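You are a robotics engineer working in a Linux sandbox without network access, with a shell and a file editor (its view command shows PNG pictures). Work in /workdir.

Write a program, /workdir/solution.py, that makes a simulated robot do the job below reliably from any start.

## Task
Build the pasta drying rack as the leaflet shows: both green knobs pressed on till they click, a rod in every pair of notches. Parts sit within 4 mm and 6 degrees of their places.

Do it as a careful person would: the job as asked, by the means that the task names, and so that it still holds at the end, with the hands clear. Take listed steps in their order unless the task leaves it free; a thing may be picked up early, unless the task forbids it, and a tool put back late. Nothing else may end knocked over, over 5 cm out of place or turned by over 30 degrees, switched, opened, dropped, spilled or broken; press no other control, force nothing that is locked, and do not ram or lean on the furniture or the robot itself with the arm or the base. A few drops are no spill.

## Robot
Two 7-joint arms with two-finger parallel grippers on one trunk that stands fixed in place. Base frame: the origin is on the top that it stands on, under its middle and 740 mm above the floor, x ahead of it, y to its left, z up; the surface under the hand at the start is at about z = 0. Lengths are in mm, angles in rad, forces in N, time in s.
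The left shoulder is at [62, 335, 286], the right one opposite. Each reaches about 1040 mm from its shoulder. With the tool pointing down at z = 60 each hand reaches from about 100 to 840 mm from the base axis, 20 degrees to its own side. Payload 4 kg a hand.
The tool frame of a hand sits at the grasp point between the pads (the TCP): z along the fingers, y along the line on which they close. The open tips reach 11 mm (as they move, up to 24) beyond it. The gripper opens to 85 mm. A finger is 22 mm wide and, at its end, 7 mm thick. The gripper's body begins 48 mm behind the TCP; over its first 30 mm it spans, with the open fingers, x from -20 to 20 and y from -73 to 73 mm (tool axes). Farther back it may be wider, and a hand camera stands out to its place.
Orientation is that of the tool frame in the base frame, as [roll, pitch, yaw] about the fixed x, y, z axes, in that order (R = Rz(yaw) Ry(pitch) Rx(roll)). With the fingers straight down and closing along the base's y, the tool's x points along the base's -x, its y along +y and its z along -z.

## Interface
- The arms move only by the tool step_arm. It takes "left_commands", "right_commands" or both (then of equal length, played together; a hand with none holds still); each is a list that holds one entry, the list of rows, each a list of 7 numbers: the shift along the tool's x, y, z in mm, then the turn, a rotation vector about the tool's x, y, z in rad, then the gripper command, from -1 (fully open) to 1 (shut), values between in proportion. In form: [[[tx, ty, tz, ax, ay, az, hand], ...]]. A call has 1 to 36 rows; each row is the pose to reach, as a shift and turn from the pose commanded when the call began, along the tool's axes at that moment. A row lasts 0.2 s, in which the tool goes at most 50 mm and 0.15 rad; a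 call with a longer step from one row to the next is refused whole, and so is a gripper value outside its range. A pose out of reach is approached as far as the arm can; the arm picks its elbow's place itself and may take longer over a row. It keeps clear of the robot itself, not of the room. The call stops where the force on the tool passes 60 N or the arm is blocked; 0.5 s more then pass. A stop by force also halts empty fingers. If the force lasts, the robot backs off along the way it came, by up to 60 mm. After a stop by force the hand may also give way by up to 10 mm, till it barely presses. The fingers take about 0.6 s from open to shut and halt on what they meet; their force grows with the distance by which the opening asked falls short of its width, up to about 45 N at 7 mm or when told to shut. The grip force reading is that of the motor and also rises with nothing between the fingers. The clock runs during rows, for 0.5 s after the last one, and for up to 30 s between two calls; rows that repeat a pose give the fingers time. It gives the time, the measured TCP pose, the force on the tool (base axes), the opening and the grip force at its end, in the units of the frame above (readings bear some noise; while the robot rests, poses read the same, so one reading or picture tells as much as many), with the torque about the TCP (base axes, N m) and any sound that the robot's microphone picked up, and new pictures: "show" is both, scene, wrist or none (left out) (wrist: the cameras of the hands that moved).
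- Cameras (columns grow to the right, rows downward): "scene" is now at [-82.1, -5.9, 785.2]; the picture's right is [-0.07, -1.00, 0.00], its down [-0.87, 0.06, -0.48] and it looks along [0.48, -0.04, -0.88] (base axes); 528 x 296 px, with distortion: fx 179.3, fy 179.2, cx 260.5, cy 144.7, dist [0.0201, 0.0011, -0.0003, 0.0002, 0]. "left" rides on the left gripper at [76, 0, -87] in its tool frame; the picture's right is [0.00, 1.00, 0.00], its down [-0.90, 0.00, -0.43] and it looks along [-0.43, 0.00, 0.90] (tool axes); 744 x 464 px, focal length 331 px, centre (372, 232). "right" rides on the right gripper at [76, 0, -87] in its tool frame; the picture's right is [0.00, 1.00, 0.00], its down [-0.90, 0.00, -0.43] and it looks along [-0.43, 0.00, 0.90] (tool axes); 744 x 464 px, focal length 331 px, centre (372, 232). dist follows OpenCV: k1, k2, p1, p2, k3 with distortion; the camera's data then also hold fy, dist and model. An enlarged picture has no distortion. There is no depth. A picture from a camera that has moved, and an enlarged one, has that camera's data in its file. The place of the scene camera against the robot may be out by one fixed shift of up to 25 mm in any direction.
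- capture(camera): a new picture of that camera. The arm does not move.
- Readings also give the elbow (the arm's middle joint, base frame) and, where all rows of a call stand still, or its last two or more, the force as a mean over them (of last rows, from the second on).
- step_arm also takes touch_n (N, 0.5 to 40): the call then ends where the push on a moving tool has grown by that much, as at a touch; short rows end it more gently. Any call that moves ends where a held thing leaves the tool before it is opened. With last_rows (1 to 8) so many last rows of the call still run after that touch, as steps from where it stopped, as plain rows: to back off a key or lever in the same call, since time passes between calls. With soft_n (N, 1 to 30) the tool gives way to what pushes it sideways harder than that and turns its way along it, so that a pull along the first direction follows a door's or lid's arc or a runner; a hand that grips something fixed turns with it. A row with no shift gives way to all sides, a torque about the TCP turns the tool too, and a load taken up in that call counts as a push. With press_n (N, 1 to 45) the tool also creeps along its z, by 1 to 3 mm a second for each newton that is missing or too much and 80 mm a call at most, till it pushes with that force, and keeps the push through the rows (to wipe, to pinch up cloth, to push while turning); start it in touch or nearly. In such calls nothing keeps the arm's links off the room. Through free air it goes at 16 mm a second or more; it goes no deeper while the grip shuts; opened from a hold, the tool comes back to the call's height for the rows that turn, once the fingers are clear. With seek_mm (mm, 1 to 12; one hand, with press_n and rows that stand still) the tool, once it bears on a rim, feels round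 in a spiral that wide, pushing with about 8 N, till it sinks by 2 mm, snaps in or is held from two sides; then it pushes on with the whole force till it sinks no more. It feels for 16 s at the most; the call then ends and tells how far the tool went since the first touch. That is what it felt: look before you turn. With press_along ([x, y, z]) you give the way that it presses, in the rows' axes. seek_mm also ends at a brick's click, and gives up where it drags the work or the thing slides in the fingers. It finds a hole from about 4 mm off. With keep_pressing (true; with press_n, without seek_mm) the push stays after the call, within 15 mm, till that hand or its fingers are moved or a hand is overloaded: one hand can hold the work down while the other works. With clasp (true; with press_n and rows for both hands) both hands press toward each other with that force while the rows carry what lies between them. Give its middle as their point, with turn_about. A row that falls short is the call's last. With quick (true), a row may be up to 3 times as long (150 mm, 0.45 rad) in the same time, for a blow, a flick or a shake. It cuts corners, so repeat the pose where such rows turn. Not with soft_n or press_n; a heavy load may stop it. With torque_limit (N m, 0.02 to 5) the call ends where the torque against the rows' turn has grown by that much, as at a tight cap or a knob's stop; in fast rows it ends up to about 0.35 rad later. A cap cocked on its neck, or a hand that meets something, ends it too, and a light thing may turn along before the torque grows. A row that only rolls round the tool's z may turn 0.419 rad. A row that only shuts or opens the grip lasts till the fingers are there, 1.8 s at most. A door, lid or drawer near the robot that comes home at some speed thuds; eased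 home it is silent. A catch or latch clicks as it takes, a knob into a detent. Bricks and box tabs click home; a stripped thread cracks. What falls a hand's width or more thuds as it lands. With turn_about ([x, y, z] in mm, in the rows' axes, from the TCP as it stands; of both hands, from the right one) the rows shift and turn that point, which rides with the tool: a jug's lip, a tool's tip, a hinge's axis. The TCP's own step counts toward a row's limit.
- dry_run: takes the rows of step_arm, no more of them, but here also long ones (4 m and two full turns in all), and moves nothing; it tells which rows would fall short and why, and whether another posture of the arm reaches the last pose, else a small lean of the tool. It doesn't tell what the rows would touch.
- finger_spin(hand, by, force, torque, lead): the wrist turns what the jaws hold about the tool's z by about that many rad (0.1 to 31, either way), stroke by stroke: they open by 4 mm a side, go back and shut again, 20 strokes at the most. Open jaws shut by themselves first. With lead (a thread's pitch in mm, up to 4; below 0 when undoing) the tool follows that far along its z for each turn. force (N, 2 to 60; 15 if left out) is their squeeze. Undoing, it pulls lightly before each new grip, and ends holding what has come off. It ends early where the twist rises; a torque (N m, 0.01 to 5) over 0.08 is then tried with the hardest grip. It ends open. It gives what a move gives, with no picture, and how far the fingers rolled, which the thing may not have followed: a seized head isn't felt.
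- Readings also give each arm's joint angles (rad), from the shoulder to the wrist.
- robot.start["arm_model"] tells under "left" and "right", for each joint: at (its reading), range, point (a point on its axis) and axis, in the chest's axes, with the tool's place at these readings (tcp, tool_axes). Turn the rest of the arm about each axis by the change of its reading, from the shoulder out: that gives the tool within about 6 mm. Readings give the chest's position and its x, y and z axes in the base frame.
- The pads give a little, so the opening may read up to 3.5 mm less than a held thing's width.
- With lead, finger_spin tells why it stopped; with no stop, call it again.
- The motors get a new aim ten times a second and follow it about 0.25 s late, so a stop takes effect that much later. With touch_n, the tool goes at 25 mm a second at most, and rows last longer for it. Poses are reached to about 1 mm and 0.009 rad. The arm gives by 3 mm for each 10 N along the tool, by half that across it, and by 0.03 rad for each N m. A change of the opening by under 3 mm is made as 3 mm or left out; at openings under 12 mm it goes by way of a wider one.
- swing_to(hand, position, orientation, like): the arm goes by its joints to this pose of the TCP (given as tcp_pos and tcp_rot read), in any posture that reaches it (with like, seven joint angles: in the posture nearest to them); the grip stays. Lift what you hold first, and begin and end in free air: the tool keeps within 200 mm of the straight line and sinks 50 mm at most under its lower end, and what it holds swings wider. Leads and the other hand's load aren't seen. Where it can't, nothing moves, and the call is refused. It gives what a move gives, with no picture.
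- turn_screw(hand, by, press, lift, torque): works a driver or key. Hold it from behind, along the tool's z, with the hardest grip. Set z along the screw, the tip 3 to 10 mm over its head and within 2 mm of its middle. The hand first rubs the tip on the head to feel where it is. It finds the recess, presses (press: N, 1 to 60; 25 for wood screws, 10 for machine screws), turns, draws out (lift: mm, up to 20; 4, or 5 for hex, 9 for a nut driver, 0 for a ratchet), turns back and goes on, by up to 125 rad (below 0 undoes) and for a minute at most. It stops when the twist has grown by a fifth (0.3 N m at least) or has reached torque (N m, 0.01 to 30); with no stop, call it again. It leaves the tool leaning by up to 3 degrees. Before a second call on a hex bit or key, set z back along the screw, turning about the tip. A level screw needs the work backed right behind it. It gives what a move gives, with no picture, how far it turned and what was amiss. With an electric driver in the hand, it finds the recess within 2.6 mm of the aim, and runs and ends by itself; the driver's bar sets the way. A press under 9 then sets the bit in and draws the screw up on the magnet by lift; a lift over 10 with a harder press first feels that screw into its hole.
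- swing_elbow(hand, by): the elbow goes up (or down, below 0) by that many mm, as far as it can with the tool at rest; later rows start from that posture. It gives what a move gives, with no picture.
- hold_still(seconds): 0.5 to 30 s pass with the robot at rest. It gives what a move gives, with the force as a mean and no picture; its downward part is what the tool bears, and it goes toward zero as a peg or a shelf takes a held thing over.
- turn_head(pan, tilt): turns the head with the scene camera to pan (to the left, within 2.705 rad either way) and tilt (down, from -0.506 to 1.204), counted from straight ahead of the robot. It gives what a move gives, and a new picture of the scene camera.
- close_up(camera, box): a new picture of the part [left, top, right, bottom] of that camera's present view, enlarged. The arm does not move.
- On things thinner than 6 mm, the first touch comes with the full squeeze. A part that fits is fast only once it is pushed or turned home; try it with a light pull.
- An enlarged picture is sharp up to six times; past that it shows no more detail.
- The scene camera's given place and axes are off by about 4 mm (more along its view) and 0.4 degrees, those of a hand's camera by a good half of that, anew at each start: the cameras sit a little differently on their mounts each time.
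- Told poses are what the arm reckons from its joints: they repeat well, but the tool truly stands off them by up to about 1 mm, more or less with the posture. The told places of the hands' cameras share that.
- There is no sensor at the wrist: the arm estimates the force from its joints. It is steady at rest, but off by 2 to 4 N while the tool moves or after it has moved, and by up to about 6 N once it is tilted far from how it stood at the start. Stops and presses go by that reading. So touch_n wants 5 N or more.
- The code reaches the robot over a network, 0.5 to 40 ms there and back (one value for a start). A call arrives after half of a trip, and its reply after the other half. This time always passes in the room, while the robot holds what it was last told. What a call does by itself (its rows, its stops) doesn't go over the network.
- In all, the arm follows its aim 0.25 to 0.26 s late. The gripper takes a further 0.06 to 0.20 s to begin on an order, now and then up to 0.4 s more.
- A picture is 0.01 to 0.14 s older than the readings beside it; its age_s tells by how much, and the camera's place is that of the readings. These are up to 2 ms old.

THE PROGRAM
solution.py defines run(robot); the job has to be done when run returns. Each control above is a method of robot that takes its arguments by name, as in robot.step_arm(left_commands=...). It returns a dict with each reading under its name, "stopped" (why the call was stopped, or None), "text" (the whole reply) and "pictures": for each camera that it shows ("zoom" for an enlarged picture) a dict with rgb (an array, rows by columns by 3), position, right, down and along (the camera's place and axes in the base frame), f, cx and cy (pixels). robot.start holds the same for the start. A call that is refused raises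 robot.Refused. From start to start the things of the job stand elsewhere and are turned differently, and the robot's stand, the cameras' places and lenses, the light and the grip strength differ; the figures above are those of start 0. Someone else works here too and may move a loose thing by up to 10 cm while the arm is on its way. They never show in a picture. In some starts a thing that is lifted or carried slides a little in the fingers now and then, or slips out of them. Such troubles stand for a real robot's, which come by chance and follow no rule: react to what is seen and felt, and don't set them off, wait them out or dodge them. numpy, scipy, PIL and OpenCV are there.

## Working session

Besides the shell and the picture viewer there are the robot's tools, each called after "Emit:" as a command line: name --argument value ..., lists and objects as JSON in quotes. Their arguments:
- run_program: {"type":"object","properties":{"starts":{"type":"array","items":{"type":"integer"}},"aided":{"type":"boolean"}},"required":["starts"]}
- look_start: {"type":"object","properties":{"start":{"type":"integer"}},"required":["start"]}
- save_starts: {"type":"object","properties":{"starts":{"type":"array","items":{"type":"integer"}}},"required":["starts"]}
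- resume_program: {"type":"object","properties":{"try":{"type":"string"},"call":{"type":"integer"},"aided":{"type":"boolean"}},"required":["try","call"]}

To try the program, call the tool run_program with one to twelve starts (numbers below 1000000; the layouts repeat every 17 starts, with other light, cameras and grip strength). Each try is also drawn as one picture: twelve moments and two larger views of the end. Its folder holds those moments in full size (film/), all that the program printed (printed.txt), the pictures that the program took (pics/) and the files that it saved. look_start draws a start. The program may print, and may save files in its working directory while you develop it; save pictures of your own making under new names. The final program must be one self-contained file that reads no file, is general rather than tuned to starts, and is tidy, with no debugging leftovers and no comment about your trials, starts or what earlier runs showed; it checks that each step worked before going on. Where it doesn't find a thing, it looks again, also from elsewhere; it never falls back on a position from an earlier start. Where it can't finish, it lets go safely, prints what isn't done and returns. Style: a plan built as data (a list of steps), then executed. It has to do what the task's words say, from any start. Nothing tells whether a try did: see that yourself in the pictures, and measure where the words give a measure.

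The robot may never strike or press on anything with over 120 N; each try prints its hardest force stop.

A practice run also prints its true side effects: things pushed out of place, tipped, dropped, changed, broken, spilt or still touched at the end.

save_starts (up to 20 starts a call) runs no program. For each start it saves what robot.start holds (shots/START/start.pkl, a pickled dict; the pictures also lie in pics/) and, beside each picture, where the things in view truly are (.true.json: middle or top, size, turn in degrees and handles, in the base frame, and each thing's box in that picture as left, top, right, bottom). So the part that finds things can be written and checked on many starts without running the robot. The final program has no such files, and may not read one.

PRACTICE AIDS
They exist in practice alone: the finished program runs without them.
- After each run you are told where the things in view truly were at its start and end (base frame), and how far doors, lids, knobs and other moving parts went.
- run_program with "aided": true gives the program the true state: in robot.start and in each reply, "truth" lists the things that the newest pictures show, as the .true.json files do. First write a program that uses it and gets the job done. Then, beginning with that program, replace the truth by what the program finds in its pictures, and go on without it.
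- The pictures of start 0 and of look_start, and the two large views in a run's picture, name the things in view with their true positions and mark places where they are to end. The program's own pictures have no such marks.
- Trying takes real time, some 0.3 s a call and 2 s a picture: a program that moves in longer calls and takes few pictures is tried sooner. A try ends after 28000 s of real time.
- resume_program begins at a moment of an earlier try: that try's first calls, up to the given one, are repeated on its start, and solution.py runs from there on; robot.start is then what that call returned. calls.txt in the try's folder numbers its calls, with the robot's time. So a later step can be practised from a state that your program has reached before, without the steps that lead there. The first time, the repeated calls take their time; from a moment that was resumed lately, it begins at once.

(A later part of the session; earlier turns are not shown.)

```bash
cd /workdir && cat src/j_builder.py
```

```text
# ----------------------------------------------------------------------------
# Choosing how to take a part and where to put it
# ----------------------------------------------------------------------------

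HOVER = 95.0


def displaced(tool, offset):
    """The tool pose moved level toward its camera's side, aside and up."""
    aside = unit(tool[:3, 1] * [1, 1, 0])
    return shift(*np.dot(offset, [np.cross(Z, aside), aside, Z])) @ tool


def way_in(tool, kind, aside):
    """The tool's path to a grasp: a look from aside, the way in along the fingers, and the lift."""
    inward = [tool @ shift(z=-back) for back in np.linspace(HOVER, 0, 5)]
    return [tool @ shift(0, aside, -HOVER - 10), *inward, shift(z=max(HANDLING[kind].entry + 12, 35)) @ tool]


@dataclass
class Choice:
    """A way to take a thing: the tool's path, the posture at its start, and the rest if it is only to be set down."""
    cost: float
    hand: Hand
    thing: Thing
    grasp: Grasp
    path: np.ndarray = None
    joints: np.ndarray = None
    rest: tuple = None


def feasible(choices, most=None):
    """The choices that can be carried out (or the first so many of them), the cheapest first."""
    return sorted(itertools.islice((choice for choice in choices if np.isfinite(choice.cost)), most), key=lambda choice: choice.cost)


class Planner(Workshop):
    """Finds grasps and places that the hands can reach without touching anything."""

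    def __init__(self, robot):
        super().__init__(robot)
        self.setbacks = 0

    def cheapest(self, cost):
        """The index of the least cost. After setbacks chance has a say, so that the same thing isn't tried again."""
        cost = cost + self.setbacks * self.random.uniform(0, 1, len(cost))
        return int(cost.argmin()), float(cost.min())

    def first_to_take(self, kind):
        """The loose parts of a kind; only those that lie on the rack, if any do, as they may be in the way."""
        parts = self.loose(kind)
        return [part for part in parts if clearance(carried(part.pose[None], part_spheres(part.shape)), self.built.values()) < 3] or parts

    def way_to_take(self, hand, thing, grasp):
        """The best way for this hand to take the thing by this grasp."""
        tools = [thing.pose @ twin @ grasp.tool for twin in HANDLING[thing.kind].symmetries]
        paths = np.array([way_in(tool, thing.kind, aside) for tool in tools for aside in (-50, 50)
                          if tool[2, 2] < -0.5 and abs(tool[2, 1]) < 0.55])
        if not len(paths):
            return Choice(np.inf, hand, thing, grasp)
        cost, joints = self.rate(hand, paths, grasp.opening, [thing], min(thing.bottom, BOARD_TOP))
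        best, least = self.cheapest(cost)
        return Choice(least + grasp.cost, hand, thing, grasp, paths[best], joints[best])

    def way_to_fit(self, hand, step, part, grasp, grip):
        """The best way to bring a part, so gripped, to its seat: cost, the part's turn there, path and first posture."""
        handling, goal = HANDLING[step.kind], step.goal(self.built)
        ways = [(rank, twin, [far, handling.near_look, (0, 0, handling.entry), (0, 0, 0)])
                for rank, far in enumerate(handling.far_looks) for twin in handling.symmetries if twin[2, 2] > 0]
        paths = np.array([[displaced(goal @ twin @ inverse(grip), offset) for offset in offsets] for _, twin, offsets in ways])
        cost, joints = self.rate(hand, paths, grasp.release, [part], 0)
        room = clearance(carried(paths[:, 0] @ grip, part_spheres(part.shape)), self.obstacles(part), self.stands)
        best, least = self.cheapest(np.where(room > 3, cost + 2 * ramp(-room, -20, 0) + [way[0] for way in ways], np.inf))
        return least, ways[best][1], paths[best], joints[best]

    def free_spots(self, near):
        """Places of bare table, away from everything, the best first."""
        bare = cv2.erode(cv2.blur(Overview(self.views).slice("table", 0), (5, 5)), np.ones((25, 25)))
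        spots = np.array([(x, y, 20.0, 0.0) for x in range(120, 500, 35) for y in range(-630, 631, 35)])
        columns, rows = ((spots[:, :2] - TABLE_AREA[0]) / CELL).astype(int).T
        room = clearance(spots[:, None], self.things, self.stands)
        worth = 250 * bare[rows, columns] + 3 * np.minimum(room, 110) - 0.25 * np.linalg.norm(spots[:, :2] - near[:2], axis=1)
        worth -= 1.5 * np.maximum(np.abs(spots[:, 1]) - 500, 0)
        worth[(room < 45) | (bare[rows, columns] < -0.3)] = -np.inf
        chosen = []
        while len(chosen) < 16 and np.isfinite(worth.max()):
            chosen.append(spots[worth.argmax(), :2])
            worth[np.linalg.norm(spots[:, :2] - chosen[-1], axis=1) < 60] = -np.inf
        return chosen

    def way_to_set_down(self, hand, part, grasp, grip, rest, spots):
        """The best way to set a part, so gripped, down to rest: cost, its pose there and the posture above."""
        turn, next_grasp = rest
        twin = min(HANDLING[part.kind].symmetries, key=lambda twin: np.round((turn @ twin @ inverse(grip))[2, 2], 4))
        tool = turn @ twin @ inverse(grip)
        if tool[2, 2] > -0.55 or abs(tool[2, 1]) > 0.25 or not spots:
            return np.inf, None, None
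        places = np.array([Rest(part.kind, turn).placed(*spot, 0, k * np.pi / 6) for spot in spots for k in range(12)])
        raised = max(1.5 - lowest(carried(places[:1] @ twin @ inverse(grip), hand_spheres(grasp.width)))[0], 0)
        tools = shift(z=raised) @ places @ twin @ inverse(grip)
        cost, joints = self.rate(hand, np.stack([shift(z=60) @ tools, tools, tools @ shift(z=-60)], axis=1), grasp.release, [part], -5)
        onward = np.array([way_in(place @ next_grasp.tool, part.kind, 0) for place in places])
        cost += np.min([self.rate(taker, onward, next_grasp.opening, [part], -5)[0] for taker in self.hands], axis=0)
        free = clearance(carried(places, part_spheres(part.shape)), self.obstacles(part), self.stands) > 35
        best, least = self.cheapest(np.where(free & (raised < 14), cost + raised / 4, np.inf) + np.linspace(0, 2, len(cost)))
        return least, shift(z=raised) @ places[best] @ twin, joints[best]

    def choose(self, step, things):
        """The best way to take one of the things to its seat or, if there is none, to a better place on the table."""
        handling = HANDLING[step.kind]
        fitting = {(hand, grasp): self.way_to_fit(hand, step, things[0], grasp, inverse(grasp.tool))[0]
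                   for hand in self.hands for grasp in handling.grasps if grasp.final}
        if not np.isfinite(min(fitting.values())):
            raise Trouble(f"the seat of {step.name} can't be reached")
        takes = feasible(self.way_to_take(*way) for way in itertools.product(self.hands, things, handling.grasps))
        choices = feasible(replace(take, cost=take.cost + fitting.get((take.hand, take.grasp), np.inf)) for take in takes)
        spots = self.free_spots(takes[0].thing.middle) if takes and not choices else []
        for rest in handling.rests:
            costs = (self.way_to_set_down(take.hand, take.thing, take.grasp, inverse(take.grasp.tool), rest, spots)[0] for take in takes)
            choices = choices or feasible((replace(take, cost=take.cost + cost, rest=rest) for take, cost in zip(takes, costs)), 4)
        if not choices:
            raise Trouble(f"no {step.kind} can be taken")
        DEBUG('choice', choices[0])
        return choices[0]


# ----------------------------------------------------------------------------
# Picking up, turning over and putting in place
# ----------------------------------------------------------------------------

NUDGES = [(0, 0), (0, 0), (0, 0), (1, 0), (-1, 0), (0, 1), (0, -1)]
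MATE_SLACK = {"base": [3, 3, 0.4, 0.001, 0.001, 0.02], "post": [0.7, 0.7, 0.7, 0.02, 0.02, 0.03],
              "arm": [3, 3, 0.7, 0.015, 0.02, 0.04]}


class Builder(Planner):
    """Carries out steps of the plan."""

    def __init__(self, robot):
        super().__init__(robot)
        self.clicked = set()

    def is_done(self, step):
        if step.name not in self.built:
            self.clicked.discard(step.name)
        return step.name in (self.clicked if step.clicks else self.built)

    def examine(self, choice):
        """Looks at a thing from the two places above it and corrects its pose."""
        hand, thing, views = choice.hand, choice.thing, []
        self.park(self.other(hand))
        hand.opening = choice.grasp.opening
        for k in (0, 1):
            self.travel(hand, choice.path[k], None if k else choice.joints, list(choice.path[k + 1:]))
            views += self.look(hand, *([] if thing.is_long else [thing.middle]), margin=30)
        starts = [(1.0, thing)]
        for rest in (rest for rest in RESTS if rest.kind == thing.kind):
            turned = (Thing(thing.kind, rest.placed(*thing.middle[:2], thing.bottom, thing.heading + h)) for h in rest.headings)
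            starts += [(rest.odds, start) for start in turned if start.is_lying == thing.is_lying]
        results = []
        for odds, start in starts:
            result = fit_resting(start, views, self.around(thing), span=18)
            results.append((odds * result.evidence, result))
            if result.good and result.support > 0.93:
                break
        result = max(results, key=lambda item: item[0])[1]
        DEBUG('fit', 'examine ' + thing.kind, result, thing, views, self.around(thing))
        if not result.good:
            self.doubted.append(thing)
            raise Trouble(f"the {thing.kind} isn't where it was")
        thing.pose = result.pose

    def approach(self, step, things):
        """Chooses one of the things and brings a hand over it."""
        if not things:
            raise Trouble(f"no {step.kind} is seen")
        for _ in range(3):
            choice = self.choose(step, things)
            self.examine(choice)
            again = self.way_to_take(choice.hand, choice.thing, choice.grasp)
            if np.isfinite(again.cost):
                self.travel(choice.hand, again.path[1], again.joints, list(again.path[2:]))
                return replace(again, rest=choice.rest)
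        raise Trouble(f"the {step.kind} can't be reached")

    def seize(self, choice):
        """Goes down to the thing, shuts the fingers on it and sees how it sits in them."""
        hand, part, tool = choice.hand, choice.thing, choice.path[-2]
        hand.move(tool @ shift(z=-42), speed=25)
        if hand.go(tool, touch_n=9):
            if gap(hand.pose, tool)[0] > 5:
                raise Trouble("the fingers met something")
            hand.go(shift(z=1.5) @ hand.aim)
        hand.set_opening(0)
        hand.held, hand.grasp = part, choice.grasp
        hand.grip = shift(*(inverse(hand.pose) @ tool)[:3, 3] * [1, 0, 1]) @ inverse(choice.grasp.tool)
        try:
            if not -4 < hand.width - choice.grasp.width < 3:
                raise Trouble(f"the {part.kind} wasn't caught")
            self.measure_grip(hand, self.look(hand, *([] if part.is_long else [part.middle])))
        except Trouble:
            self.let_go(hand)
            raise

    def check_hold(self, hand):
        """Raises if the part has left the fingers."""
        if hand.held and hand.width < 4:
            self.things.remove(hand.held)
            hand.held = None
            raise Trouble("the part has slipped out")

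    def measure_grip(self, hand, views):
        """Corrects where the part sits in the fingers: it may have slid or swivelled between the pads."""
        self.check_hold(hand)
        part, tool = hand.held, views[0].tool
        part.pose, pads = tool @ hand.grip, tool @ shift(z=12)
        roll = 0.004 if part.is_long else 0.03
        swivels = [spin(Y, angle) for angle in (0, -0.13, 0.13, -0.28, 0.28, -0.45, 0.45)]
        swivels += [] if part.is_long else [spin(X, -0.15), spin(X, 0.15)]
        fits = [fit_sliding(part, views, [3, 0.7, 3, roll, 0.04, 0.006], 5, frame=pads, span=12)]
        for drop, swivel in itertools.product((0, 12), swivels):
            if strongest(fits).good and strongest(fits).support > 0.88:
                break
            start = Thing(part.kind, shift(z=-drop) @ pads @ swivel @ inverse(pads) @ part.pose)
            fits.append(fit_sliding(start, views, [6, 0.7, 6, roll, 0.08, 0.006], 9, frame=pads, span=60))
        result = strongest(fits)
        DEBUG('fit', f'held {part.kind} ({len(fits)})', result, part, views, [], tool)
        if not result.good:
            raise Trouble(f"the {part.kind} isn't seen in the fingers")
        part.pose, hand.grip = result.pose, inverse(tool) @ result.pose
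        for view in views:
            view.load = [Thing(part.kind, part.pose)]

    def measure_mates(self, step, views):
        for mate in (self.built[name] for name in step.mates):
            result = fit(mate.shape, mate.pose, views, MATE_SLACK[mate.kind], 6, self.around(mate), mate.pose)
            DEBUG('fit', 'mate ' + mate.kind, result, mate, views, self.around(mate))
            if result.good:
                mate.pose = result.pose
            elif result.length > 20:
                raise Trouble(f"the {mate.kind} isn't where it was")

    def sight(self, hand, step):
        """Brings the part over its seat, seeing both on the way. Returns its pose in the seat, or None if it has slid."""
        handling, grip, views = HANDLING[step.kind], hand.grip, []
        cost, twin, path, joints = self.way_to_fit(hand, step, hand.held, hand.grasp, grip)
        if not np.isfinite(cost):
            raise Trouble("the seat can't be reached with this grip")
        for k in (0, 1):
            spot = path[k] @ grip @ inverse(hand.grip)
            self.travel(hand, spot, None if k else joints, list(path[k + 1:]))
            mouth = min(step.mouths(self.built), key=lambda point: np.linalg.norm(point - apply(spot, (60, 0, 40))))
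            seen = self.look(hand, [mouth, mouth - 10 * Z], apply(hand.pose @ hand.grip, handling.marks), margin=18)
            self.measure_grip(hand, seen)
            views += seen
            distance, angle = gap(grip, hand.grip)
            if distance > 10 or angle > 0.1:
                return None
        self.measure_mates(step, views)
        return step.goal(self.built) @ twin

    def align(self, hand, place):
        """Brings the held part to a pose, correcting the tool's position till the readings agree."""
        hand.move(place @ inverse(hand.grip), speed=20, rest=1)
        for _ in range(3):
            error = (place - hand.pose @ hand.grip)[:2, 3]
            if np.abs(error).max() < 0.55:
                break
            hand.move(shift(*error) @ hand.aim, rest=1)

    def insert(self, hand, step):
        """Lowers the held part onto its mates, looking and trying again till it is home."""
        handling = HANDLING[step.kind]
        for nudge in NUDGES:
            seat = self.sight(hand, step)
            if seat is None:
                continue
            seat = shift(*np.multiply(nudge, 0.8 * handling.play)) @ seat
            hand.move(shift(z=handling.near_look[2]) @ seat @ inverse(hand.grip), speed=25)
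            self.align(hand, shift(z=handling.entry + 4) @ seat)
            above = hand.aim
            hand.go(shift(z=(handling.drop or -3) - handling.entry - 4) @ above, touch_n=handling.push)
            self.check_hold(hand)
            short = (hand.pose @ hand.grip - seat)[2, 3]
            DEBUG('insert', step, hand, seat, short)
            if short < handling.drop + min(handling.entry / 2, 6):
                return
            hand.move(shift(z=8) @ above, speed=12)
        raise Trouble(f"the {step.kind} doesn't go in")

    def press_home(self, hand, step):
        """Presses down, harder each time, till a click is heard."""
        for force in (18, 24, 32):
            if not hand.clicked:
                hand.press(force)
        if hand.clicked:
            self.clicked.add(step.name)

    def let_go(self, hand):
        """Opens the fingers and draws them back along themselves."""
        if hand.held:
            hand.held.pose, hand.held = hand.pose @ hand.grip, None
        hand.set_opening(hand.grasp.release)
        hand.move(hand.aim @ shift(z=-60), speed=15)

    def set_down(self, hand, rests):
        """Sets the held part down on the bare table, in the first of these ways that can be reached."""
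        part, spots = hand.held, self.free_spots(hand.pose[:3, 3])
        self.park(self.other(hand))
        for rest in rests:
            cost, place, joints = self.way_to_set_down(hand, part, hand.grasp, hand.grip, rest, spots)
            if np.isfinite(cost):
                break
        else:
            raise Trouble("there is no place to set the part down")
        self.travel(hand, shift(z=60) @ place @ inverse(hand.grip), joints, [place @ inverse(hand.grip)])
        with suppress(Trouble):
            self.measure_grip(hand, self.look(hand, apply(hand.pose @ hand.grip, HANDLING[part.kind].marks), margin=18))
        DEBUG('setdown', hand, place)
        if hand.held is None:
            raise Trouble("the part has slipped out")
        hand.go(shift(z=30) @ place @ inverse(hand.grip), speed=20)
        hand.go(shift(z=-34) @ hand.aim, touch_n=6)
        self.check_hold(hand)
        self.let_go(hand)
        part.pose = shift(z=-Thing(part.kind, place).bottom) @ place

    def confirm(self, hand, step, part):
        """Looks whether the part that was let go sits in its place; if it is off, it counts as loose."""
        hand.go(hand.aim @ shift(z=-25))
        self.built.pop(step.name, None)
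        views = self.look(hand, *([] if part.is_long else [part.middle]), margin=20)
        if not self.inspect(step, part, views, self.around(part), 0.65):
            raise Trouble(f"{step.name} isn't seen in its place")

    def carry_out(self, step):
        """One go at a step. It may only leave a part lying better for the next go."""
        for hand in self.hands:
            if hand.held:
                self.set_down(hand, HANDLING[hand.held.kind].rests)
        in_place = self.built.get(step.name)
        choice = self.approach(step, [in_place] if in_place else self.first_to_take(step.kind))
        hand, part = choice.hand, choice.thing
        self.seize(choice)
        hand.clicked = False
        if not in_place:
            hand.move(choice.path[-1] @ inverse(choice.path[-2]) @ hand.aim, speed=14)
            if choice.rest:
                self.set_down(hand, [choice.rest])
                return
            self.insert(hand, step)
        if step.clicks:
            self.press_home(hand, step)
        self.let_go(hand)
        self.confirm(hand, step, part)

    def back_off(self):
        """After a setback: takes the hands away from whatever they are at, and sets down what they hold."""
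        for hand in self.hands:
            hand.wait()
            hand.aim = hand.pose
            with suppress(Trouble):
                self.check_hold(hand)
            if hand.pose[2, 3] < 360:
                hand.go(shift(z=60) @ hand.aim if hand.held else hand.aim @ shift(z=-60), touch_n=15)
            if hand.held:
                with suppress(Trouble):
                    self.set_down(hand, HANDLING[hand.held.kind].rests)
```

```bash
cd /workdir && cat src/f_hand.py src/g_motion.py
```

```text
# ----------------------------------------------------------------------------
# One arm with its gripper and camera
# ----------------------------------------------------------------------------

FULL_OPENING = 85.0
GIVE = 0.3  # mm that the arm yields for each newton


class Hand:
    """Moves one arm in base-frame poses and takes pictures with its camera."""

    def __init__(self, robot, name, readings):
        self.robot, self.name, self.readings = robot, name, readings
        chest = pose(readings["chest position"], np.array(readings["chest axes"], float).T)
        self.arm = Kinematics(readings["arm_model"][name], chest)
        self.side = np.sign(self.arm.shoulder[1])
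        self.aim = self.pose
        self.opening = min(self.width, FULL_OPENING)
        self.camera = Camera(table_tint(readings["pictures"][name]["rgb"]))
        self.held, self.grasp, self.grip = None, None, None
        self.clicked = False

    @property
    def pose(self):
        turn = Rotation.from_euler("xyz", self.readings[self.name + "_tcp_rot"]).as_matrix()
        return pose(self.readings[self.name + "_tcp_pos"], turn)

    @property
    def joints(self):
        return np.array(self.readings[self.name + "_joint angles"], float)

    @property
    def width(self):
        return float(self.readings[self.name + "_width"])

    @property
    def force(self):
        return np.array(self.readings[self.name + "_force"], float)

    def note(self, reply, aim=None):
        """Keeps the readings of a reply; returns why the call stopped, if it did."""
        self.readings.update({key: value for key, value in reply.items() if key != "pictures"})
        self.clicked |= any(line.startswith("heard") and ("snap" in line or "click" in line) for line in reply["text"].splitlines())
        DEBUG('reply', self, reply)
        if aim is not None:
            distance, angle = gap(aim, self.pose)
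            self.aim = self.pose if reply["stopped"] or distance > 2.5 or angle > 0.02 else aim
        return reply["stopped"]

    def is_at(self, target):
        distance, angle = gap(target, self.pose)
        return distance < 4 and angle < 0.03

    def row(self, target):
        change = inverse(self.aim) @ target
        return [*change[:3, 3].tolist(), *turn_of(change).tolist(), 1 - 2 * self.opening / FULL_OPENING]

    def play(self, rows, aim, **options):
        return self.note(self.robot.step_arm(**{self.name + "_commands": [rows]}, **options), aim)

    def follow(self, poses, **options):
        """Moves through the poses, a row for each; returns why it stopped, if it did."""
        poses = list(poses)
        while poses:
            rows, last = [], self.aim
            while poses and len(rows) < 34 and gap(self.aim, last)[1] < 2.6:
                distance, angle = gap(last, poses[0])
                share = 1 / max(distance / 48, angle / 0.145, 1)
                last = poses.pop(0) if share == 1 else blend(last, poses[0], share)
                rows.append(self.row(last))
            stopped = self.play(rows, last, **options)
            if stopped or not self.is_at(last):
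                return stopped
        return None

    def go(self, target, speed=40.0, rest=0, **options):
        """A straight move, at speed mm a row; returns why it stopped, if it did."""
        distance, angle = gap(self.aim, target)
        count = int(max(distance / speed, angle / 0.12)) + 1
        return self.follow([blend(self.aim, target, k / count) for k in range(1, count + 1)] + [target] * rest, **options)

    def move(self, target, speed=40.0, rest=0):
        """A straight move that has to get there."""
        for _ in range(2):
            if self.go(target, speed, rest):
                break
            if self.is_at(target):
                return
        raise Trouble("a move fell short")

    def swing(self, target, joints):
        """A move by the joints, into the posture nearest to the given one."""
        angles = Rotation.from_matrix(target[:3, :3]).as_euler("xyz")
        try:
            reply = self.robot.swing_to(hand=self.name, position=target[:3, 3].tolist(),
                                        orientation=angles.tolist(), like=joints.tolist())
        except self.robot.Refused as refusal:
            raise Trouble("the arm found no way") from refusal
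        if self.note(reply, target):
            raise Trouble("a move was stopped")

    def can_reach(self, targets):
        """The posture in which the arm, going on from its present one, reaches the last target; None if it can't."""
        joints = self.joints[None]
        for target in targets:
            joints, reached = self.arm.polish(target[None], joints, rounds=8)
            if not reached[0] or self.arm.slack(joints)[0] < 0.05:
                return None
        return joints[0]

    def set_opening(self, opening):
        self.opening = opening
        return self.go(self.aim, rest=2)

    def press(self, force):
        """Creeps down till it pushes with this force, then eases off."""
        self.play([self.row(self.aim)] * 8, None, press_n=force, press_along=(-self.aim[2, :3]).tolist())
        self.aim = self.pose
        self.go(shift(z=GIVE * max(self.force[2] - 4, 0)) @ self.aim)
        self.aim = self.pose

    def wait(self, seconds=0.5):
        self.note(self.robot.hold_still(seconds=seconds))

    def look(self):
        """A picture taken at rest."""
        self.wait()
        return View(self.robot.capture(camera=self.name)["pictures"][self.name], self.width, self.camera)

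    def zoom(self, view, points, margin=8.0):
        """An enlarged picture of these points, with a margin in mm; None if they are out of the picture."""
        points = np.atleast_2d(points)
        pixels = view.project(points)
        if not view.inside(pixels.mean(axis=0), -10):
            return None
        pad = margin * view.focal / view.depth(points).min()
        share = np.clip(((np.ptp(pixels, axis=0) + 2 * pad) / view.size).max(), 1 / 5, 0.8)
        half = view.size * share / 2
        centre = np.clip((pixels.min(axis=0) + pixels.max(axis=0)) / 2, half, view.size - half)
        box = np.r_[centre - half, centre + half]
        zoomed = View(self.robot.close_up(camera=self.name, box=box.tolist())["pictures"]["zoom"], self.width, self.camera)
        zoomed.table = view.table + [0, 0, exposure_step(view, zoomed, box)]
        return zoomed
# ----------------------------------------------------------------------------
# Moving without touching anything
# ----------------------------------------------------------------------------

TRAVEL_MARGIN = 25.0
SWIVELS = np.array([0.0, -0.45, 0.45])
TRUNK = np.r_[np.linspace((0, 0, 0, 48), (0, 0, 180, 48), 7), np.linspace((-15, 0, 220, 48), (-82, 0, 785, 70), 10)]


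def hand_spheres(width):
    """Spheres (x, y, z, radius) round the fingers, the gripper, its camera and the wrist, in the tool frame."""
    half, tip = width / 2, fingertip(width)
    finger = np.concatenate(
        [np.linspace((x, half + 3.5, tip - 3.5, 3.5), (x, half + 3.5, tip - 35, 3.5), 5) for x in (-7.5, 0, 7.5)]
        + [np.linspace((x, half + 9.5, tip - 11, 5), (x, half + 9.5, tip - 41, 5), 4) for x in (-3.5, 3.5)]
        + [np.linspace((x, half + 20, tip - 51, 14), (x, 58, -76, 16), 4) for x in (-4, 4)]
        + [[(x, half + y, tip, 0) for x in (-11, 11) for y in (0, 7)], [(0, 14, -68, 21), (0, 34, -78, 22)]])
    body = np.concatenate([np.linspace((0, 0, -110, 42), (0, 0, -275, 48), 6), [(0, 0, -WRIST_TO_TCP, 60)],
                           [(-40, 0, -96, 21), (-40, 0, -112, 21), (58, 0, -104, 19), (76, 0, -99, 20), (88, 0, -101, 20)],
                           np.linspace((56, -28, -151, 26), (56, 28, -151, 26), 3)])
    return np.r_[finger, finger * [1, -1, 1, 1], body]


def part_spheres(shape):
    """Spheres along the longest axis of a part."""
    low, high = shape.bounds
    half = (high - low) / 2
    radius = np.linalg.norm(np.sort(half)[:2])
    along = np.eye(3)[half.argmax()] * max(half.max() - 0.6 * radius, 0)
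    count = int(half.max() / 7) + 1
    return np.c_[np.linspace(low + half - along, low + half + along, count), np.full(count, radius)]


def carried(tools, spheres):
    """The spheres, given in the tool frame, at each of the tool poses."""
    centres = spheres[:, :3] @ tools[:, :3, :3].transpose(0, 2, 1) + tools[:, None, :3, 3]
    return np.concatenate([centres, np.broadcast_to(spheres[:, 3:], (*centres.shape[:2], 1))], axis=2)


def link_spheres(points):
    """Spheres round the upper arm and the forearm, from each posture's joint points."""
    shoulder, elbow, wrist = (np.c_[points[:, j], np.full(len(points), r)] for j, r in ((1, 60), (3, 58), (5, 50)))
    return np.stack([*np.linspace(shoulder, elbow, 7)[2:], *np.linspace(elbow, wrist, 6)[1:-1]], axis=1)


def stand_spheres(hand):
    """Spheres round the fixed stand of an arm and its shoulder."""
    x, y, z = hand.arm.shoulder
    return np.r_[np.linspace((x, y, 0, 54), (x, y, z - 90, 54), 7), [(x, y, z - 15, 82), (x, y, z + 50, 75)]]


def clearance(spheres, things, balls=None):
    """For each set of spheres, its least distance from the things and from other spheres."""
    centres = spheres[..., :3].reshape(-1, 3)
    least = np.full(len(centres), np.inf)
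    for thing in things:
        least = np.minimum(least, thing.shape.distance(apply(inverse(thing.pose), centres)))
    if balls is not None:
        least = np.minimum(least, (cdist(centres, balls[:, :3]) - balls[:, 3]).min(axis=1))
    return (least.reshape(spheres.shape[:-1]) - spheres[..., 3]).min(axis=-1)


def lowest(spheres):
    return (spheres[..., 2] - spheres[..., 3]).min(axis=-1)


def cheapest_path(cost, free):
    """The nodes of the cheapest path from node 0 to node 1 whose legs are all free; None if none is found."""
    cleared = set()
    for _ in range(250):
        previous, path = dijkstra(cost, indices=1, return_predecessors=True)[1], [0]
        if previous[0] < 0:
            break
        while path[-1] != 1:
            path.append(previous[path[-1]])
        for leg in zip(path, path[1:]):
            if leg not in cleared and not free(*leg):
                cost[leg] = cost[leg[::-1]] = 0
                break
            cleared.add(leg)
        else:
            return path
    return None


class Arms:
    """Both arms among the things on the table."""

    def __init__(self, robot):
        readings = dict(robot.start)
        self.hands = [Hand(robot, name, readings) for name in HANDS]
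        self.things = [Thing("unseen", np.eye(4)), Thing("wall", np.eye(4))]
        self.stands = np.concatenate([TRUNK] + [stand_spheres(hand) for hand in self.hands])
        self.random = np.random.default_rng(0)

    def other(self, hand):
        return self.hands[hand is self.hands[0]]

    def obstacles(self, *ignored):
        return [thing for thing in self.things if thing not in ignored]

    def load(self, hand):
        """Spheres round the hand and what it holds, in the tool frame."""
        spheres = hand_spheres(hand.width if hand.held else hand.opening)
        return np.r_[spheres, carried(hand.grip[None], part_spheres(hand.held.shape))[0]] if hand.held else spheres

    def room(self, hand, joints):
        """How far the arm and its load are, in each posture, from the table, the things and the rest of the robot."""
        other, things = self.other(hand), self.obstacles(hand.held)
        tools, points, _ = other.arm.forward(other.joints[None])
        rest = np.r_[link_spheres(points)[0], carried(tools, self.load(other)[-16:])[0], carried(tools, np.array([[0, 0, -40, 80]]))[0]]
        tools, points, _ = hand.arm.forward(joints)
        load, links = carried(tools, self.load(hand)), link_spheres(points)
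        front, upper_arm = load[:, -36:, None], links[:, None, :3]
        own = np.linalg.norm((front - upper_arm)[..., :3], axis=3) - (front + upper_arm)[..., 3]
        return np.min([clearance(load, things, np.r_[rest, self.stands]), lowest(load) - BOARD_TOP, own.min(axis=(1, 2)),
                       clearance(links, things, np.r_[rest, TRUNK, stand_spheres(other)])], axis=0)

    def postures(self, hand, paths):
        """For each short path of tool poses: the best posture at its start, and a cost (infinite without one)."""
        count, length = paths.shape[:2]
        paths, swivels = np.repeat(paths, len(SWIVELS), axis=0), np.tile(SWIVELS, count)
        first, slack = hand.arm.solve(paths[:, 0], swivels)
        joints = first.copy()
        for k in range(length):
            alive = np.flatnonzero(slack > 0.06)
            if len(alive):
                joints[alive], reached = hand.arm.polish(paths[alive, k], joints[alive], rounds=4)
                links = link_spheres(hand.arm.forward(joints[alive])[1])
                free = clearance(links, self.obstacles(hand.held), np.r_[TRUNK, stand_spheres(self.other(hand))]) > 20
                slack[alive] = np.where(reached & free, np.minimum(slack[alive], hand.arm.slack(joints[alive])), -1)
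        cost = np.where(slack > 0.06, 8 * np.maximum(0.35 - slack, 0) + 1.5 * np.abs(swivels), np.inf).reshape(count, -1)
        best = cost.argmin(axis=1)
        return first.reshape(count, -1, 7)[np.arange(count), best], cost.min(axis=1)

    def between(self, hand, start, end, speed, turn_speed):
        """Postures on the line between two postures, so many mm and rad of the tool apart at most."""
        tools = hand.arm.forward(np.linspace(start, end, 9))[0]
        steps = np.array([gap(a, b) for a, b in zip(tools, tools[1:])]) / [speed, turn_speed]
        return np.linspace(start, end, int(8 * steps.max()) + 2)

    def detours(self, hand, ends):
        """Free postures above the line between the two ends and scattered round it, and the room that each has."""
        lifts = [(share, (0, 0, height)) for share in np.linspace(0, 1, 5) for height in range(50, 400, 60)]
        scattered = zip(self.random.uniform(-0.3, 1.3, 200).clip(0, 1), self.random.uniform((-170, -170, 0), (170, 170, 330), (200, 3)))
        shares, moves = (np.array(column) for column in zip(*lifts, *scattered))
        joints = ends[0] + shares[:, None] * (ends[1] - ends[0])
        tools = hand.arm.forward(joints)[0]
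        tools[:, :3, 3] += moves
        tools[-100:, :3, :3] = Rotation.from_rotvec(self.random.normal(0, 0.2, (100, 3))).as_matrix() @ tools[-100:, :3, :3]
        joints, reached = hand.arm.polish(tools, joints)
        room = self.room(hand, joints)
        usable = reached & (hand.arm.slack(joints) > 0.08) & (tools[:, 2, 3] < 620) & (room > TRAVEL_MARGIN)
        return joints[usable], room[usable]

    def route(self, hand, goal):
        """Postures that lead from the present one to the goal, clear of everything."""
        ends = np.array([hand.joints, goal])
        end_points, end_room = hand.arm.forward(ends)[0][:, :3, 3], self.room(hand, ends)
        allowed = np.minimum(0.7 * end_room, end_room - 3)

        def free(start, end):
            joints = self.between(hand, start, end, 15, 0.07)
            travelled = cdist(hand.arm.forward(joints)[0][:, :3, 3], end_points)
            wanted = np.minimum((allowed + gain * np.maximum(travelled - 15, 0)).min(axis=1), TRAVEL_MARGIN)
            return (self.room(hand, joints) >= wanted).all()

        for gain in (0.15, 0.15, 0.1, 0.1, 0.05, 0.05, 0.02):
            if free(*ends):
                return ends
            nodes, room = self.detours(hand, ends)
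            nodes, tightness = np.r_[ends, nodes], 40 / np.r_[99, 99, np.minimum(room, 99)]
            points = hand.arm.forward(nodes)[0][:, :3, 3]
            cost = (cdist(points, points) / 200 + cdist(nodes, nodes)) * (tightness + tightness[:, None]) + 0.8
            path = cheapest_path(cost, lambda a, b: free(nodes[a], nodes[b]))
            if path:
                return nodes[path]
        raise Trouble("there is no free way")

    def travel(self, hand, target, joints=None, onward=()):
        """Takes the tool to the target through free air, into a posture from which it can reach the onward poses."""
        if joints is None:
            (joints,), (cost,) = self.postures(hand, np.array([[target, *onward]]))
            if not np.isfinite(cost):
                raise Trouble("a pose is out of reach")
        distance, angle = gap(hand.pose, target)
        near = distance < 260 and angle < 0.6 and hand.can_reach([target, *onward]) is not None
        route = self.route(hand, hand.can_reach([target]) if near else joints)
        DEBUG('route', hand, route)
        for leg, (start, end) in enumerate(zip(route, route[1:]), 2):
            tools = hand.arm.forward(self.between(hand, start, end, 40, 0.125))[0]
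            if leg == len(route):
                tools[-1] = target
            if hand.follow(tools[1:]):
                raise Trouble("the part has slipped out" if hand.held and hand.width < 4 else "a move was stopped")
            if not hand.is_at(tools[-1]):
                hand.swing(tools[-1], end)
        if hand.can_reach(onward or [target]) is None:
            hand.swing(target, joints)

    def park(self, hand):
        """Takes a hand out of the other one's way."""
        spot = tool_down((130, 670 * hand.side, 400), 0.6 * hand.side)
        if not hand.is_at(spot):
            self.travel(hand, spot)

    def rate(self, hand, paths, opening, ignored, floor):
        """For each path of tool poses: a cost (infinite if the hand would touch or not reach), and its first posture."""
        spheres = carried(paths.reshape(-1, 4, 4), hand_spheres(opening))
        room = clearance(spheres, self.obstacles(*ignored), self.stands).reshape(len(paths), -1).min(axis=1)
        height = lowest(spheres).reshape(len(paths), -1).min(axis=1)
        free = (room > 0.5) & (height > floor + 0.8)
        cost, joints = np.full(len(paths), np.inf), np.zeros((len(paths), 7))
        if free.any():
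            joints[free], cost[free] = self.postures(hand, paths[free])
        turning, slant = 0.12 * np.abs(joints - hand.joints)[:, 4:].max(axis=1), 7 * np.abs(paths[:, 0, 2, 1])
        return cost + 4 * ramp(-room, -14, 0) + 0.7 * (height < BOARD_TOP + 1) + turning + slant, joints
```

```bash
cd /workdir && cat src/i_workshop.py src/b_shapes.py
```

```text
# ----------------------------------------------------------------------------
# Keeping track of where everything is
# ----------------------------------------------------------------------------

# Where the left hand looks from (x, y, z, heading); the right hand mirrors it.
VANTAGES = [(300, 560, 380, 1.57), (410, 350, 370, 1.57), (400, 330, 380, 0), (250, 130, 380, 1.0), (400, 90, 370, -1.57)]
MORE_VANTAGES = [(450, 600, 400, 0.6), (330, 450, 420, -0.7), (470, 180, 400, 0.3), (150, 60, 420, 0.5), (330, 0, 430, -2.2)]
RACK_TOP = SLAB_TOP + SHOULDER + ARM_HEIGHT
HIGH_FLOORS = {"post": [24], "arm": [24, RACK_TOP], "bar": [24, RACK_TOP], "knob": [24, RACK_TOP + 6], "rod": [34, RACK_TOP - 5]}


class Workshop(Arms):
    """The arms, with what they know of the rack and of the loose parts."""

    def __init__(self, robot):
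        super().__init__(robot)
        self.built = {}
        self.views = []
        self.doubted = []

    def loose(self, kind):
        taken = [*self.built.values(), *(hand.held for hand in self.hands)]
        return [thing for thing in self.things if thing.kind == kind and thing not in taken]

    def missing(self):
        """How many parts of each kind are unaccounted for."""
        counts = {kind: sum(step.kind == kind for step in PLAN) - sum(t.kind == kind for t in self.things) for kind in HANDLING}
        return {kind: count for kind, count in counts.items() if count > 0}

    def around(self, *ignored):
        """The things that may hide another in a picture."""
        held = [hand.held for hand in self.hands]
        return [thing for thing in self.obstacles(*ignored, *held) if thing.kind not in ("unseen", "wall")]

    def look(self, hand, *targets, margin=14.0):
        """A picture, and an enlarged one of each set of points that it shows."""
        view = hand.look()
        zooms = [hand.zoom(view, points, margin) for points in targets]
        return [view] + [zoom for zoom in zooms if zoom is not None]

    def tour(self, vantages):
        """Pictures from the vantage points of both hands."""
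        views = []
        for hand in sorted(self.hands, key=lambda hand: (hand.held is not None, hand.side)):
            self.park(self.other(hand))
            rise = max((self.load(hand)[:, 2:].sum(axis=1)).max() - 60, 0)
            for x, y, z, heading in vantages if hand.side > 0 else vantages[::-1]:
                hand.opening = 0 if hand.held else 24
                try:
                    self.travel(hand, tool_down((x, y * hand.side, z + rise), heading * hand.side))
                except Trouble:
                    continue
                views.append(hand.look())
                views[-1].load = [Thing(hand.held.kind, hand.pose @ hand.grip)] if hand.held else []
        return views

    def circle(self, hand, height, shares):
        """Pictures from above the base, the wrist turned by these shares of its range."""
        self.park(self.other(hand))
        middle, views = (*self.built["base"].pose[:2, 3], height), []
        poses = np.array([tool_down(middle, heading) @ shift(x=-15) for heading in np.arange(-np.pi, np.pi, 0.26)])
        cost, joints = self.rate(hand, poses[:, None], hand.opening, (), 0)
        cost[self.room(hand, joints) < TRAVEL_MARGIN] = np.inf
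        usable = [k for k in np.argsort(joints[:, 6]) if cost[k] < cost.min() + 1.5]
        for k in dict.fromkeys(usable[round(share * (len(usable) - 1))] for share in shares if usable):
            with suppress(Trouble):
                self.travel(hand, poses[k], joints[k])
                views.append(hand.look())
        return views

    def survey(self):
        """Finds everything anew; where something isn't seen, looks from other places too."""
        views = []
        for hand in self.hands:
            if len(self.built) > 1 and not hand.held:
                hand.opening = 24
                views += self.circle(hand, 480, (0.3, 0.7))
        for vantages in (VANTAGES, MORE_VANTAGES):
            self.views = views = views + self.tour(vantages)
            if self.find_base():
                self.find_fixtures()
                self.find_rack()
                self.find_loose(self.doubted)
                if not self.missing():
                    return
        if not self.built:
            raise Trouble("the base isn't seen")
        self.find_loose()

    def find_base(self):
        """Finds the base; what is built on it goes along. Returns whether it is seen."""
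        if not self.built:
            base = first_base([hand.camera for hand in self.hands], self.views)
            self.built = {"base": base} if base else {}
            return base is not None
        base, *parts = self.built.values()
        places = [base.pose] + [result.pose for _, result in sightings(self.views, {"base": 1}, (), LOW_FLOORS)]
        trials = []
        for place in places:
            place = place if abs(wrap(yaw_of(place) - yaw_of(base.pose))) < QUARTER else place @ spin(Z, np.pi)
            level = shift(*place[:2, 3]) @ spin(Z, yaw_of(place))
            moved = [Thing(part.kind, level @ inverse(base.pose) @ part.pose) for part in parts]
            trials.append(fit(base.shape, level, self.views, [5, 5, 0.3, 0.001, 0.001, 0.03], 7, moved))
        best = strongest(trials)
        DEBUG('fit', 'base again', best)
        if best.support < 0.5:
            return False
        change = best.pose @ inverse(base.pose)
        for thing in self.built.values():
            thing.pose = change @ thing.pose
        return True

    def find_fixtures(self):
        """Forgets where the parts were, and finds the leaflet."""
        leaflet = find_leaflet(self.views)
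        kept = ("wall", "holder") if leaflet else ("wall", "holder", "leaflet")
        self.things = [thing for thing in self.things if thing.kind in kept]
        self.things += filter(None, [leaflet, self.built["base"], *(hand.held for hand in self.hands)])

    def find_rack(self):
        """Finds the parts that are in their places, or nearly."""
        for step in PLAN:
            expected = self.built.pop(step.name, None)
            if all(mate in self.built for mate in step.mates):
                part, others = Thing(step.kind, step.goal(self.built)), list(self.built.values())
                views = best_views(self.views, part.shape, part.pose, others)
                if expected and not views:
                    self.built[step.name] = part
                if step.name in self.built or self.inspect(step, part, views, others, 0.42 if expected else 0.7):
                    self.things.append(part)

    def inspect(self, step, part, views, others, enough):
        """Looks for the part in the step's place and counts it as built if it sits well. Returns whether it is seen."""
        goal = step.goal(self.built)
        result = fit_sliding(Thing(part.kind, goal), views, [3, 3, 1.5, 0.01, 0.02, 0.04], 5, others, span=30 * (part.kind == "rod"))
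        DEBUG('fit', 'inspect ' + step.name, result, Thing(part.kind, goal), views, others)
        if result.length < 20 or result.support < enough or result.fill < 0.2:
            return False
        part.pose, error = result.pose, inverse(goal) @ result.pose
        aside = abs(error[0, 3]) if part.kind == "rod" else 0
        if aside < 3 and error[2, 3] < 5 and error[2, 2] > np.cos(0.09):
            self.built[step.name] = part
        return True

    def find_loose(self, shunned=()):
        """Finds the missing parts, on the table or on the rack, but not in the places of the shunned ones."""
        for floors in (LOW_FLOORS, HIGH_FLOORS):
            if self.missing():
                self.things += search(self.views, self.missing(), self.around(), floors, shunned)
        if not any(thing.kind == "holder" for thing in self.things):
            self.things += [Thing("holder", shift(z=BOARD_TOP - post.bottom) @ post.pose) for post in self.loose("post") if post.axis[2] > 0.9]
        DEBUG('things', self)

    def tune_cameras(self):
        """Calibrates the hand cameras finely, on the base seen from close by and from several sides."""
        base = self.built["base"]
        views = [view for hand in self.hands for view in self.circle(hand, 190, (0, 0.33, 0.67, 1))]
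        if fit(base.shape, base.pose, views, [3, 3, 0.3, 0.001, 0.001, 0.02], 5, self.around(base)).support < 0.5:
            raise Trouble("the base isn't where it was")
        calibrate([hand.camera for hand in self.hands], self.views + views, base, self.around(base))
        DEBUG('cameras', self, self.views + views)
# ----------------------------------------------------------------------------
# The kit: sizes of the parts and their shapes
# ----------------------------------------------------------------------------

SLAB_TOP, SOCKET_TOP, POST_SPAN = 22.0, 52.0, 105.0
SHOULDER, TENON_TOP, PIN_TOP = 200.0, 225.5, 249.3
ARM_HEIGHT, NOTCH_FLOOR, BAR_HEIGHT, KNOB_HEIGHT = 26.0, 16.0, 12.0, 26.0
NOTCHES = (-110.0, -75.0, -40.0, 40.0, 75.0, 110.0)
ROD_RADIUS, BOARD_TOP = 6.0, 8.0
KNOB_TILT = 1.42  # of a knob that lies on its side


def corners_of(low, high):
    return np.array(list(itertools.product(*zip(low, high))), float)


def box_distance(points, low, high):
    x, y, z = (np.abs(points - (low + high) / 2) - (high - low) / 2).T
    outside = np.sqrt(np.maximum(x, 0) ** 2 + np.maximum(y, 0) ** 2 + np.maximum(z, 0) ** 2)
    return outside + np.minimum(np.maximum(np.maximum(x, y), z), 0)


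class Shape:
    """A thing in its own frame: convex pieces, and the sharp edges by which it is recognised."""

    def __init__(self, colour=None):
        self.colour = colour
        self.hulls = []
        self.planes = []
        self.boxes = np.zeros((0, 2, 3))
        self.edges = np.zeros((0, 2, 3))
        self.rounds = []
        self.parts = [self]

    def joined(self, other):
        """A shape of two materials."""
        both = Shape()
        both.parts, both.boxes = [self, other], np.r_[self.boxes, other.boxes]
        both.hulls, both.planes = self.hulls + other.hulls, self.planes + other.planes
        return both

    def piece(self, vertices):
        vertices = np.asarray(vertices, float)
        self.hulls.append(vertices)
        self.planes.append(np.unique(np.round(ConvexHull(vertices).equations, 4), axis=0))
        self.boxes = np.r_[self.boxes, [[vertices.min(axis=0), vertices.max(axis=0)]]]
        return self

    def loop(self, points):
        points = np.asarray(points, float)
        self.edges = np.r_[self.edges, np.stack([points, np.roll(points, -1, axis=0)], axis=1)]
        return self

    def line(self, start, end):
        self.edges = np.r_[self.edges, [[start, end]]]
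        return self

    def block(self, low, high, edges=True):
        corners = corners_of(low, high)
        for i, j in itertools.combinations(range(8), 2):
            if edges and i ^ j in (1, 2, 4):
                self.line(corners[i], corners[j])
        return self.piece(corners)

    def square(self, x, z, side, y=0.0):
        return self.loop([(x + a * side / 2, y + b * side / 2, z) for a, b in ((1, 1), (-1, 1), (-1, -1), (1, -1))])

    def circle(self, x, z, radius):
        return self.loop(self._rings([(radius, z)], 16) + [x, 0, 0])

    def lathe(self, profile, frame=np.eye(4)):
        """A convex piece turned about the frame's z, from (radius, height) pairs."""
        self.rounds.append(apply(frame, self._rings(profile, 48)))
        return self.piece(apply(frame, self._rings(profile, 20)))

    def slab(self, low, high, radius):
        """A block with rounded edges, of whose outline only the upper edges count: its sides lie in shadow."""
        bulge = radius * unit([v for v in itertools.product((-1, -0.41, 0, 0.41, 1), repeat=3) if np.abs(v).max() == 1])
        surface = (corners_of(np.add(low, radius), np.subtract(high, radius))[:, None] + bulge).reshape(-1, 3)
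        self.rounds.append(surface[surface[:, 2] > high[2] - 1.01 * radius])
        self.piece(corners_of(low, high))
        self.planes[-1] = np.array([[*n, 0.15 - (surface @ n).max()] for n in unit(
            [v for v in itertools.product((-1, 0, 1), repeat=3) if any(v)])])
        return self

    @staticmethod
    def _rings(profile, count):
        angles = np.arange(count) * 2 * np.pi / count
        return np.array([(r * np.cos(a), r * np.sin(a), z) for r, z in profile for a in angles])

    @property
    def bounds(self):
        return self.boxes[:, 0].min(axis=0), self.boxes[:, 1].max(axis=0)

    def blocks(self, starts, end, grow=0.0):
        """Whether the segments from the starts to the end pass through the shape, grown by that much."""
        hit = np.zeros(len(starts), bool)
        for planes in self.planes:
            near = starts @ planes[:, :3].T + planes[:, 3] - grow
            far = planes[:, :3] @ end + planes[:, 3] - grow
            with np.errstate(divide="ignore", invalid="ignore"):
                share = near / (near - far)
            enter = np.where(near > 0, np.where(far < 0, share, 2.0), 0.0).max(axis=1)
            leave = np.where((near <= 0) & (far > 0), share, 1.0).min(axis=1)
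            hit |= enter < leave
        return hit

    def distance(self, points):
        """The signed distance from the points to the boxes round the pieces."""
        distance = box_distance(points, *self.bounds)
        near = np.flatnonzero(distance < 90)
        if len(self.boxes) > 1 and len(near):
            distance[near] = np.min([box_distance(points[near], *box) for box in self.boxes], axis=0)
        return distance


def base_shape():
    sockets = Shape("brass")
    for x in (-POST_SPAN, POST_SPAN):
        for side in (-1, 1):
            sockets.block((x + side * 12.7, -16, SLAB_TOP), (x + side * 16, 16, SOCKET_TOP), edges=False)
            sockets.block((x - 16, side * 12.7, SLAB_TOP), (x + 16, side * 16, SOCKET_TOP), edges=False)
            for other in (-1, 1):
                sockets.line((x + side * 16, other * 16, SLAB_TOP), (x + side * 16, other * 16, SOCKET_TOP))
        for z, side in ((SOCKET_TOP, 32.1), (SOCKET_TOP, 25.6), (SLAB_TOP, 32.1)):
            sockets.square(x, z, side)
    return Shape("marble").slab((-135, -65, 0), (135, 65, SLAB_TOP), 2.5).joined(sockets)


def post_shape():
    wood = Shape("walnut").block((-12, -12, 1.5), (12, 12, SHOULDER)).block((-6, -6, SHOULDER), (6, 6, TENON_TOP - 1.5))
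    for half, z, narrow_z in ((12, 1.5, 0), (6, TENON_TOP - 1.5, TENON_TOP)):
        wood.piece(np.r_[corners_of((-half, -half, z), (half, half, z)),
                         corners_of((1.5 - half, 1.5 - half, narrow_z), (half - 1.5, half - 1.5, narrow_z))])
        wood.square(0, narrow_z, 2 * half - 3)
    pin = Shape("brass").lathe([(4, TENON_TOP), (4, PIN_TOP - 0.8), (3.2, PIN_TOP)])
    return wood.joined(pin.circle(0, PIN_TOP - 0.8, 4).circle(0, PIN_TOP, 3.2))


def arm_shape():
    shape = Shape("walnut").block((-128, -11, 0), (128, 11, NOTCH_FLOOR), edges=False)
    profile = [(-128, 0), (-128, ARM_HEIGHT)]
    for x in NOTCHES:
        flank = [(7.9, ARM_HEIGHT), (6.4, ARM_HEIGHT - 2.2), (6.4, NOTCH_FLOOR)]
        profile += [(x - dx, z) for dx, z in flank] + [(x + dx, z) for dx, z in flank[::-1]]
    profile += [(128, ARM_HEIGHT), (128, 0)]
    for y in (-11, 11):
        shape.loop([(x, y, z) for x, z in profile])
    for x, z in profile:
        if z != ARM_HEIGHT - 2.2:
            shape.line((x, -11, z), (x, 11, z))
    for tooth in [profile[:5]] + [profile[k:k + 6] for k in range(5, 35, 6)] + [profile[-5:]]:
        shape.piece([(x, y, z) for x, z in tooth for y in (-11, 11)])
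    return shape.square(0, ARM_HEIGHT, 13.2).square(0, 0, 13.2)


def bar_shape():
    shape = Shape("walnut").block((-120, -11, 0), (120, 11, BAR_HEIGHT))
    for x, z in itertools.product((-POST_SPAN, POST_SPAN), (0, BAR_HEIGHT)):
        shape.circle(x, z, 4.75)
    return shape


def knob_shape():
    head = [(8.5 + 4 * np.cos(a), middle + side * 4 * np.sin(a))
            for middle, side in ((17, -1), (KNOB_HEIGHT - 4, 1)) for a in np.linspace(0, np.pi / 2, 5)]
    return Shape("green").lathe([(8.5, 0), (9, 0.5), (9, 13)]).lathe(head).circle(0, 0, 4.3)


def rod_shape():
    return Shape("beech").lathe([(5, -135), (ROD_RADIUS, -134), (ROD_RADIUS, 134), (5, 135)], spin(Y, np.pi / 2))


def fingertip(width):
    """How far the finger tips reach beyond the TCP at this opening."""
    return 24.0 + 57.15 * (np.sqrt(1 - (width / 114.3 - 0.103) ** 2) - 0.9947)


def gripper_shape(width):
    """The fingers and the palm in the tool frame, as far as they can hide things from the camera."""
    shape, half, tip = Shape(), width / 2, fingertip(width)
    for side in (-1, 1):
        outlines = [
            (11, [(half, tip), (half + 7, tip), (half + 7, tip - 38), (half, tip - 38)]),
            (8, [(half + 7, tip - 6), (half + 14, tip - 6), (half + 14, tip - 46), (half + 7, tip - 46)]),
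            (15, [(half + 8, tip - 40), (half + 32, tip - 43), (73, -72), (45, -85)]),
            (20, [(half, tip - 39), (half + 14, tip - 44), (22, -85), (6, -85)]),
        ]
        for depth, outline in outlines:
            shape.piece([(x, side * y, z) for y, z in outline for x in (-depth, depth)])
    return shape.block((-20, -24, -90), (20, 24, -48), edges=False)


SHAPES = {"base": base_shape(), "post": post_shape(), "arm": arm_shape(), "bar": bar_shape(),
          "knob": knob_shape(), "rod": rod_shape(),
          "leaflet": Shape("marble").block((-210, 0, -2), (210, 305, 0)),
          "holder": Shape().block((-19, -19, 0), (19, 19, 18)),
          "unseen": Shape().block((170, -1000, 0), (1000, 1000, 275)),
          "wall": Shape().block((690, -1500, 0), (1500, 1500, 1500))}


@dataclass(eq=False)
class Thing:
    """A thing and where it is believed to be."""
    kind: str
    pose: np.ndarray

    @property
    def shape(self):
        return SHAPES[self.kind]

    @property
    def middle(self):
        return apply(self.pose, np.mean(self.shape.bounds, axis=0))

    @property
    def axis(self):
        """The direction of its greatest length."""
        return self.pose[:3, np.ptp(self.shape.bounds, axis=0).argmax()]

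    @property
    def is_long(self):
        return np.ptp(self.shape.bounds, axis=0).max() > 100

    @property
    def is_lying(self):
        return self.is_long and abs(self.axis[2]) < 0.7

    @property
    def heading(self):
        return float(np.arctan2(self.axis[1], self.axis[0]))

    @property
    def bottom(self):
        return apply(self.pose, np.concatenate(self.shape.hulls))[:, 2].min()
```

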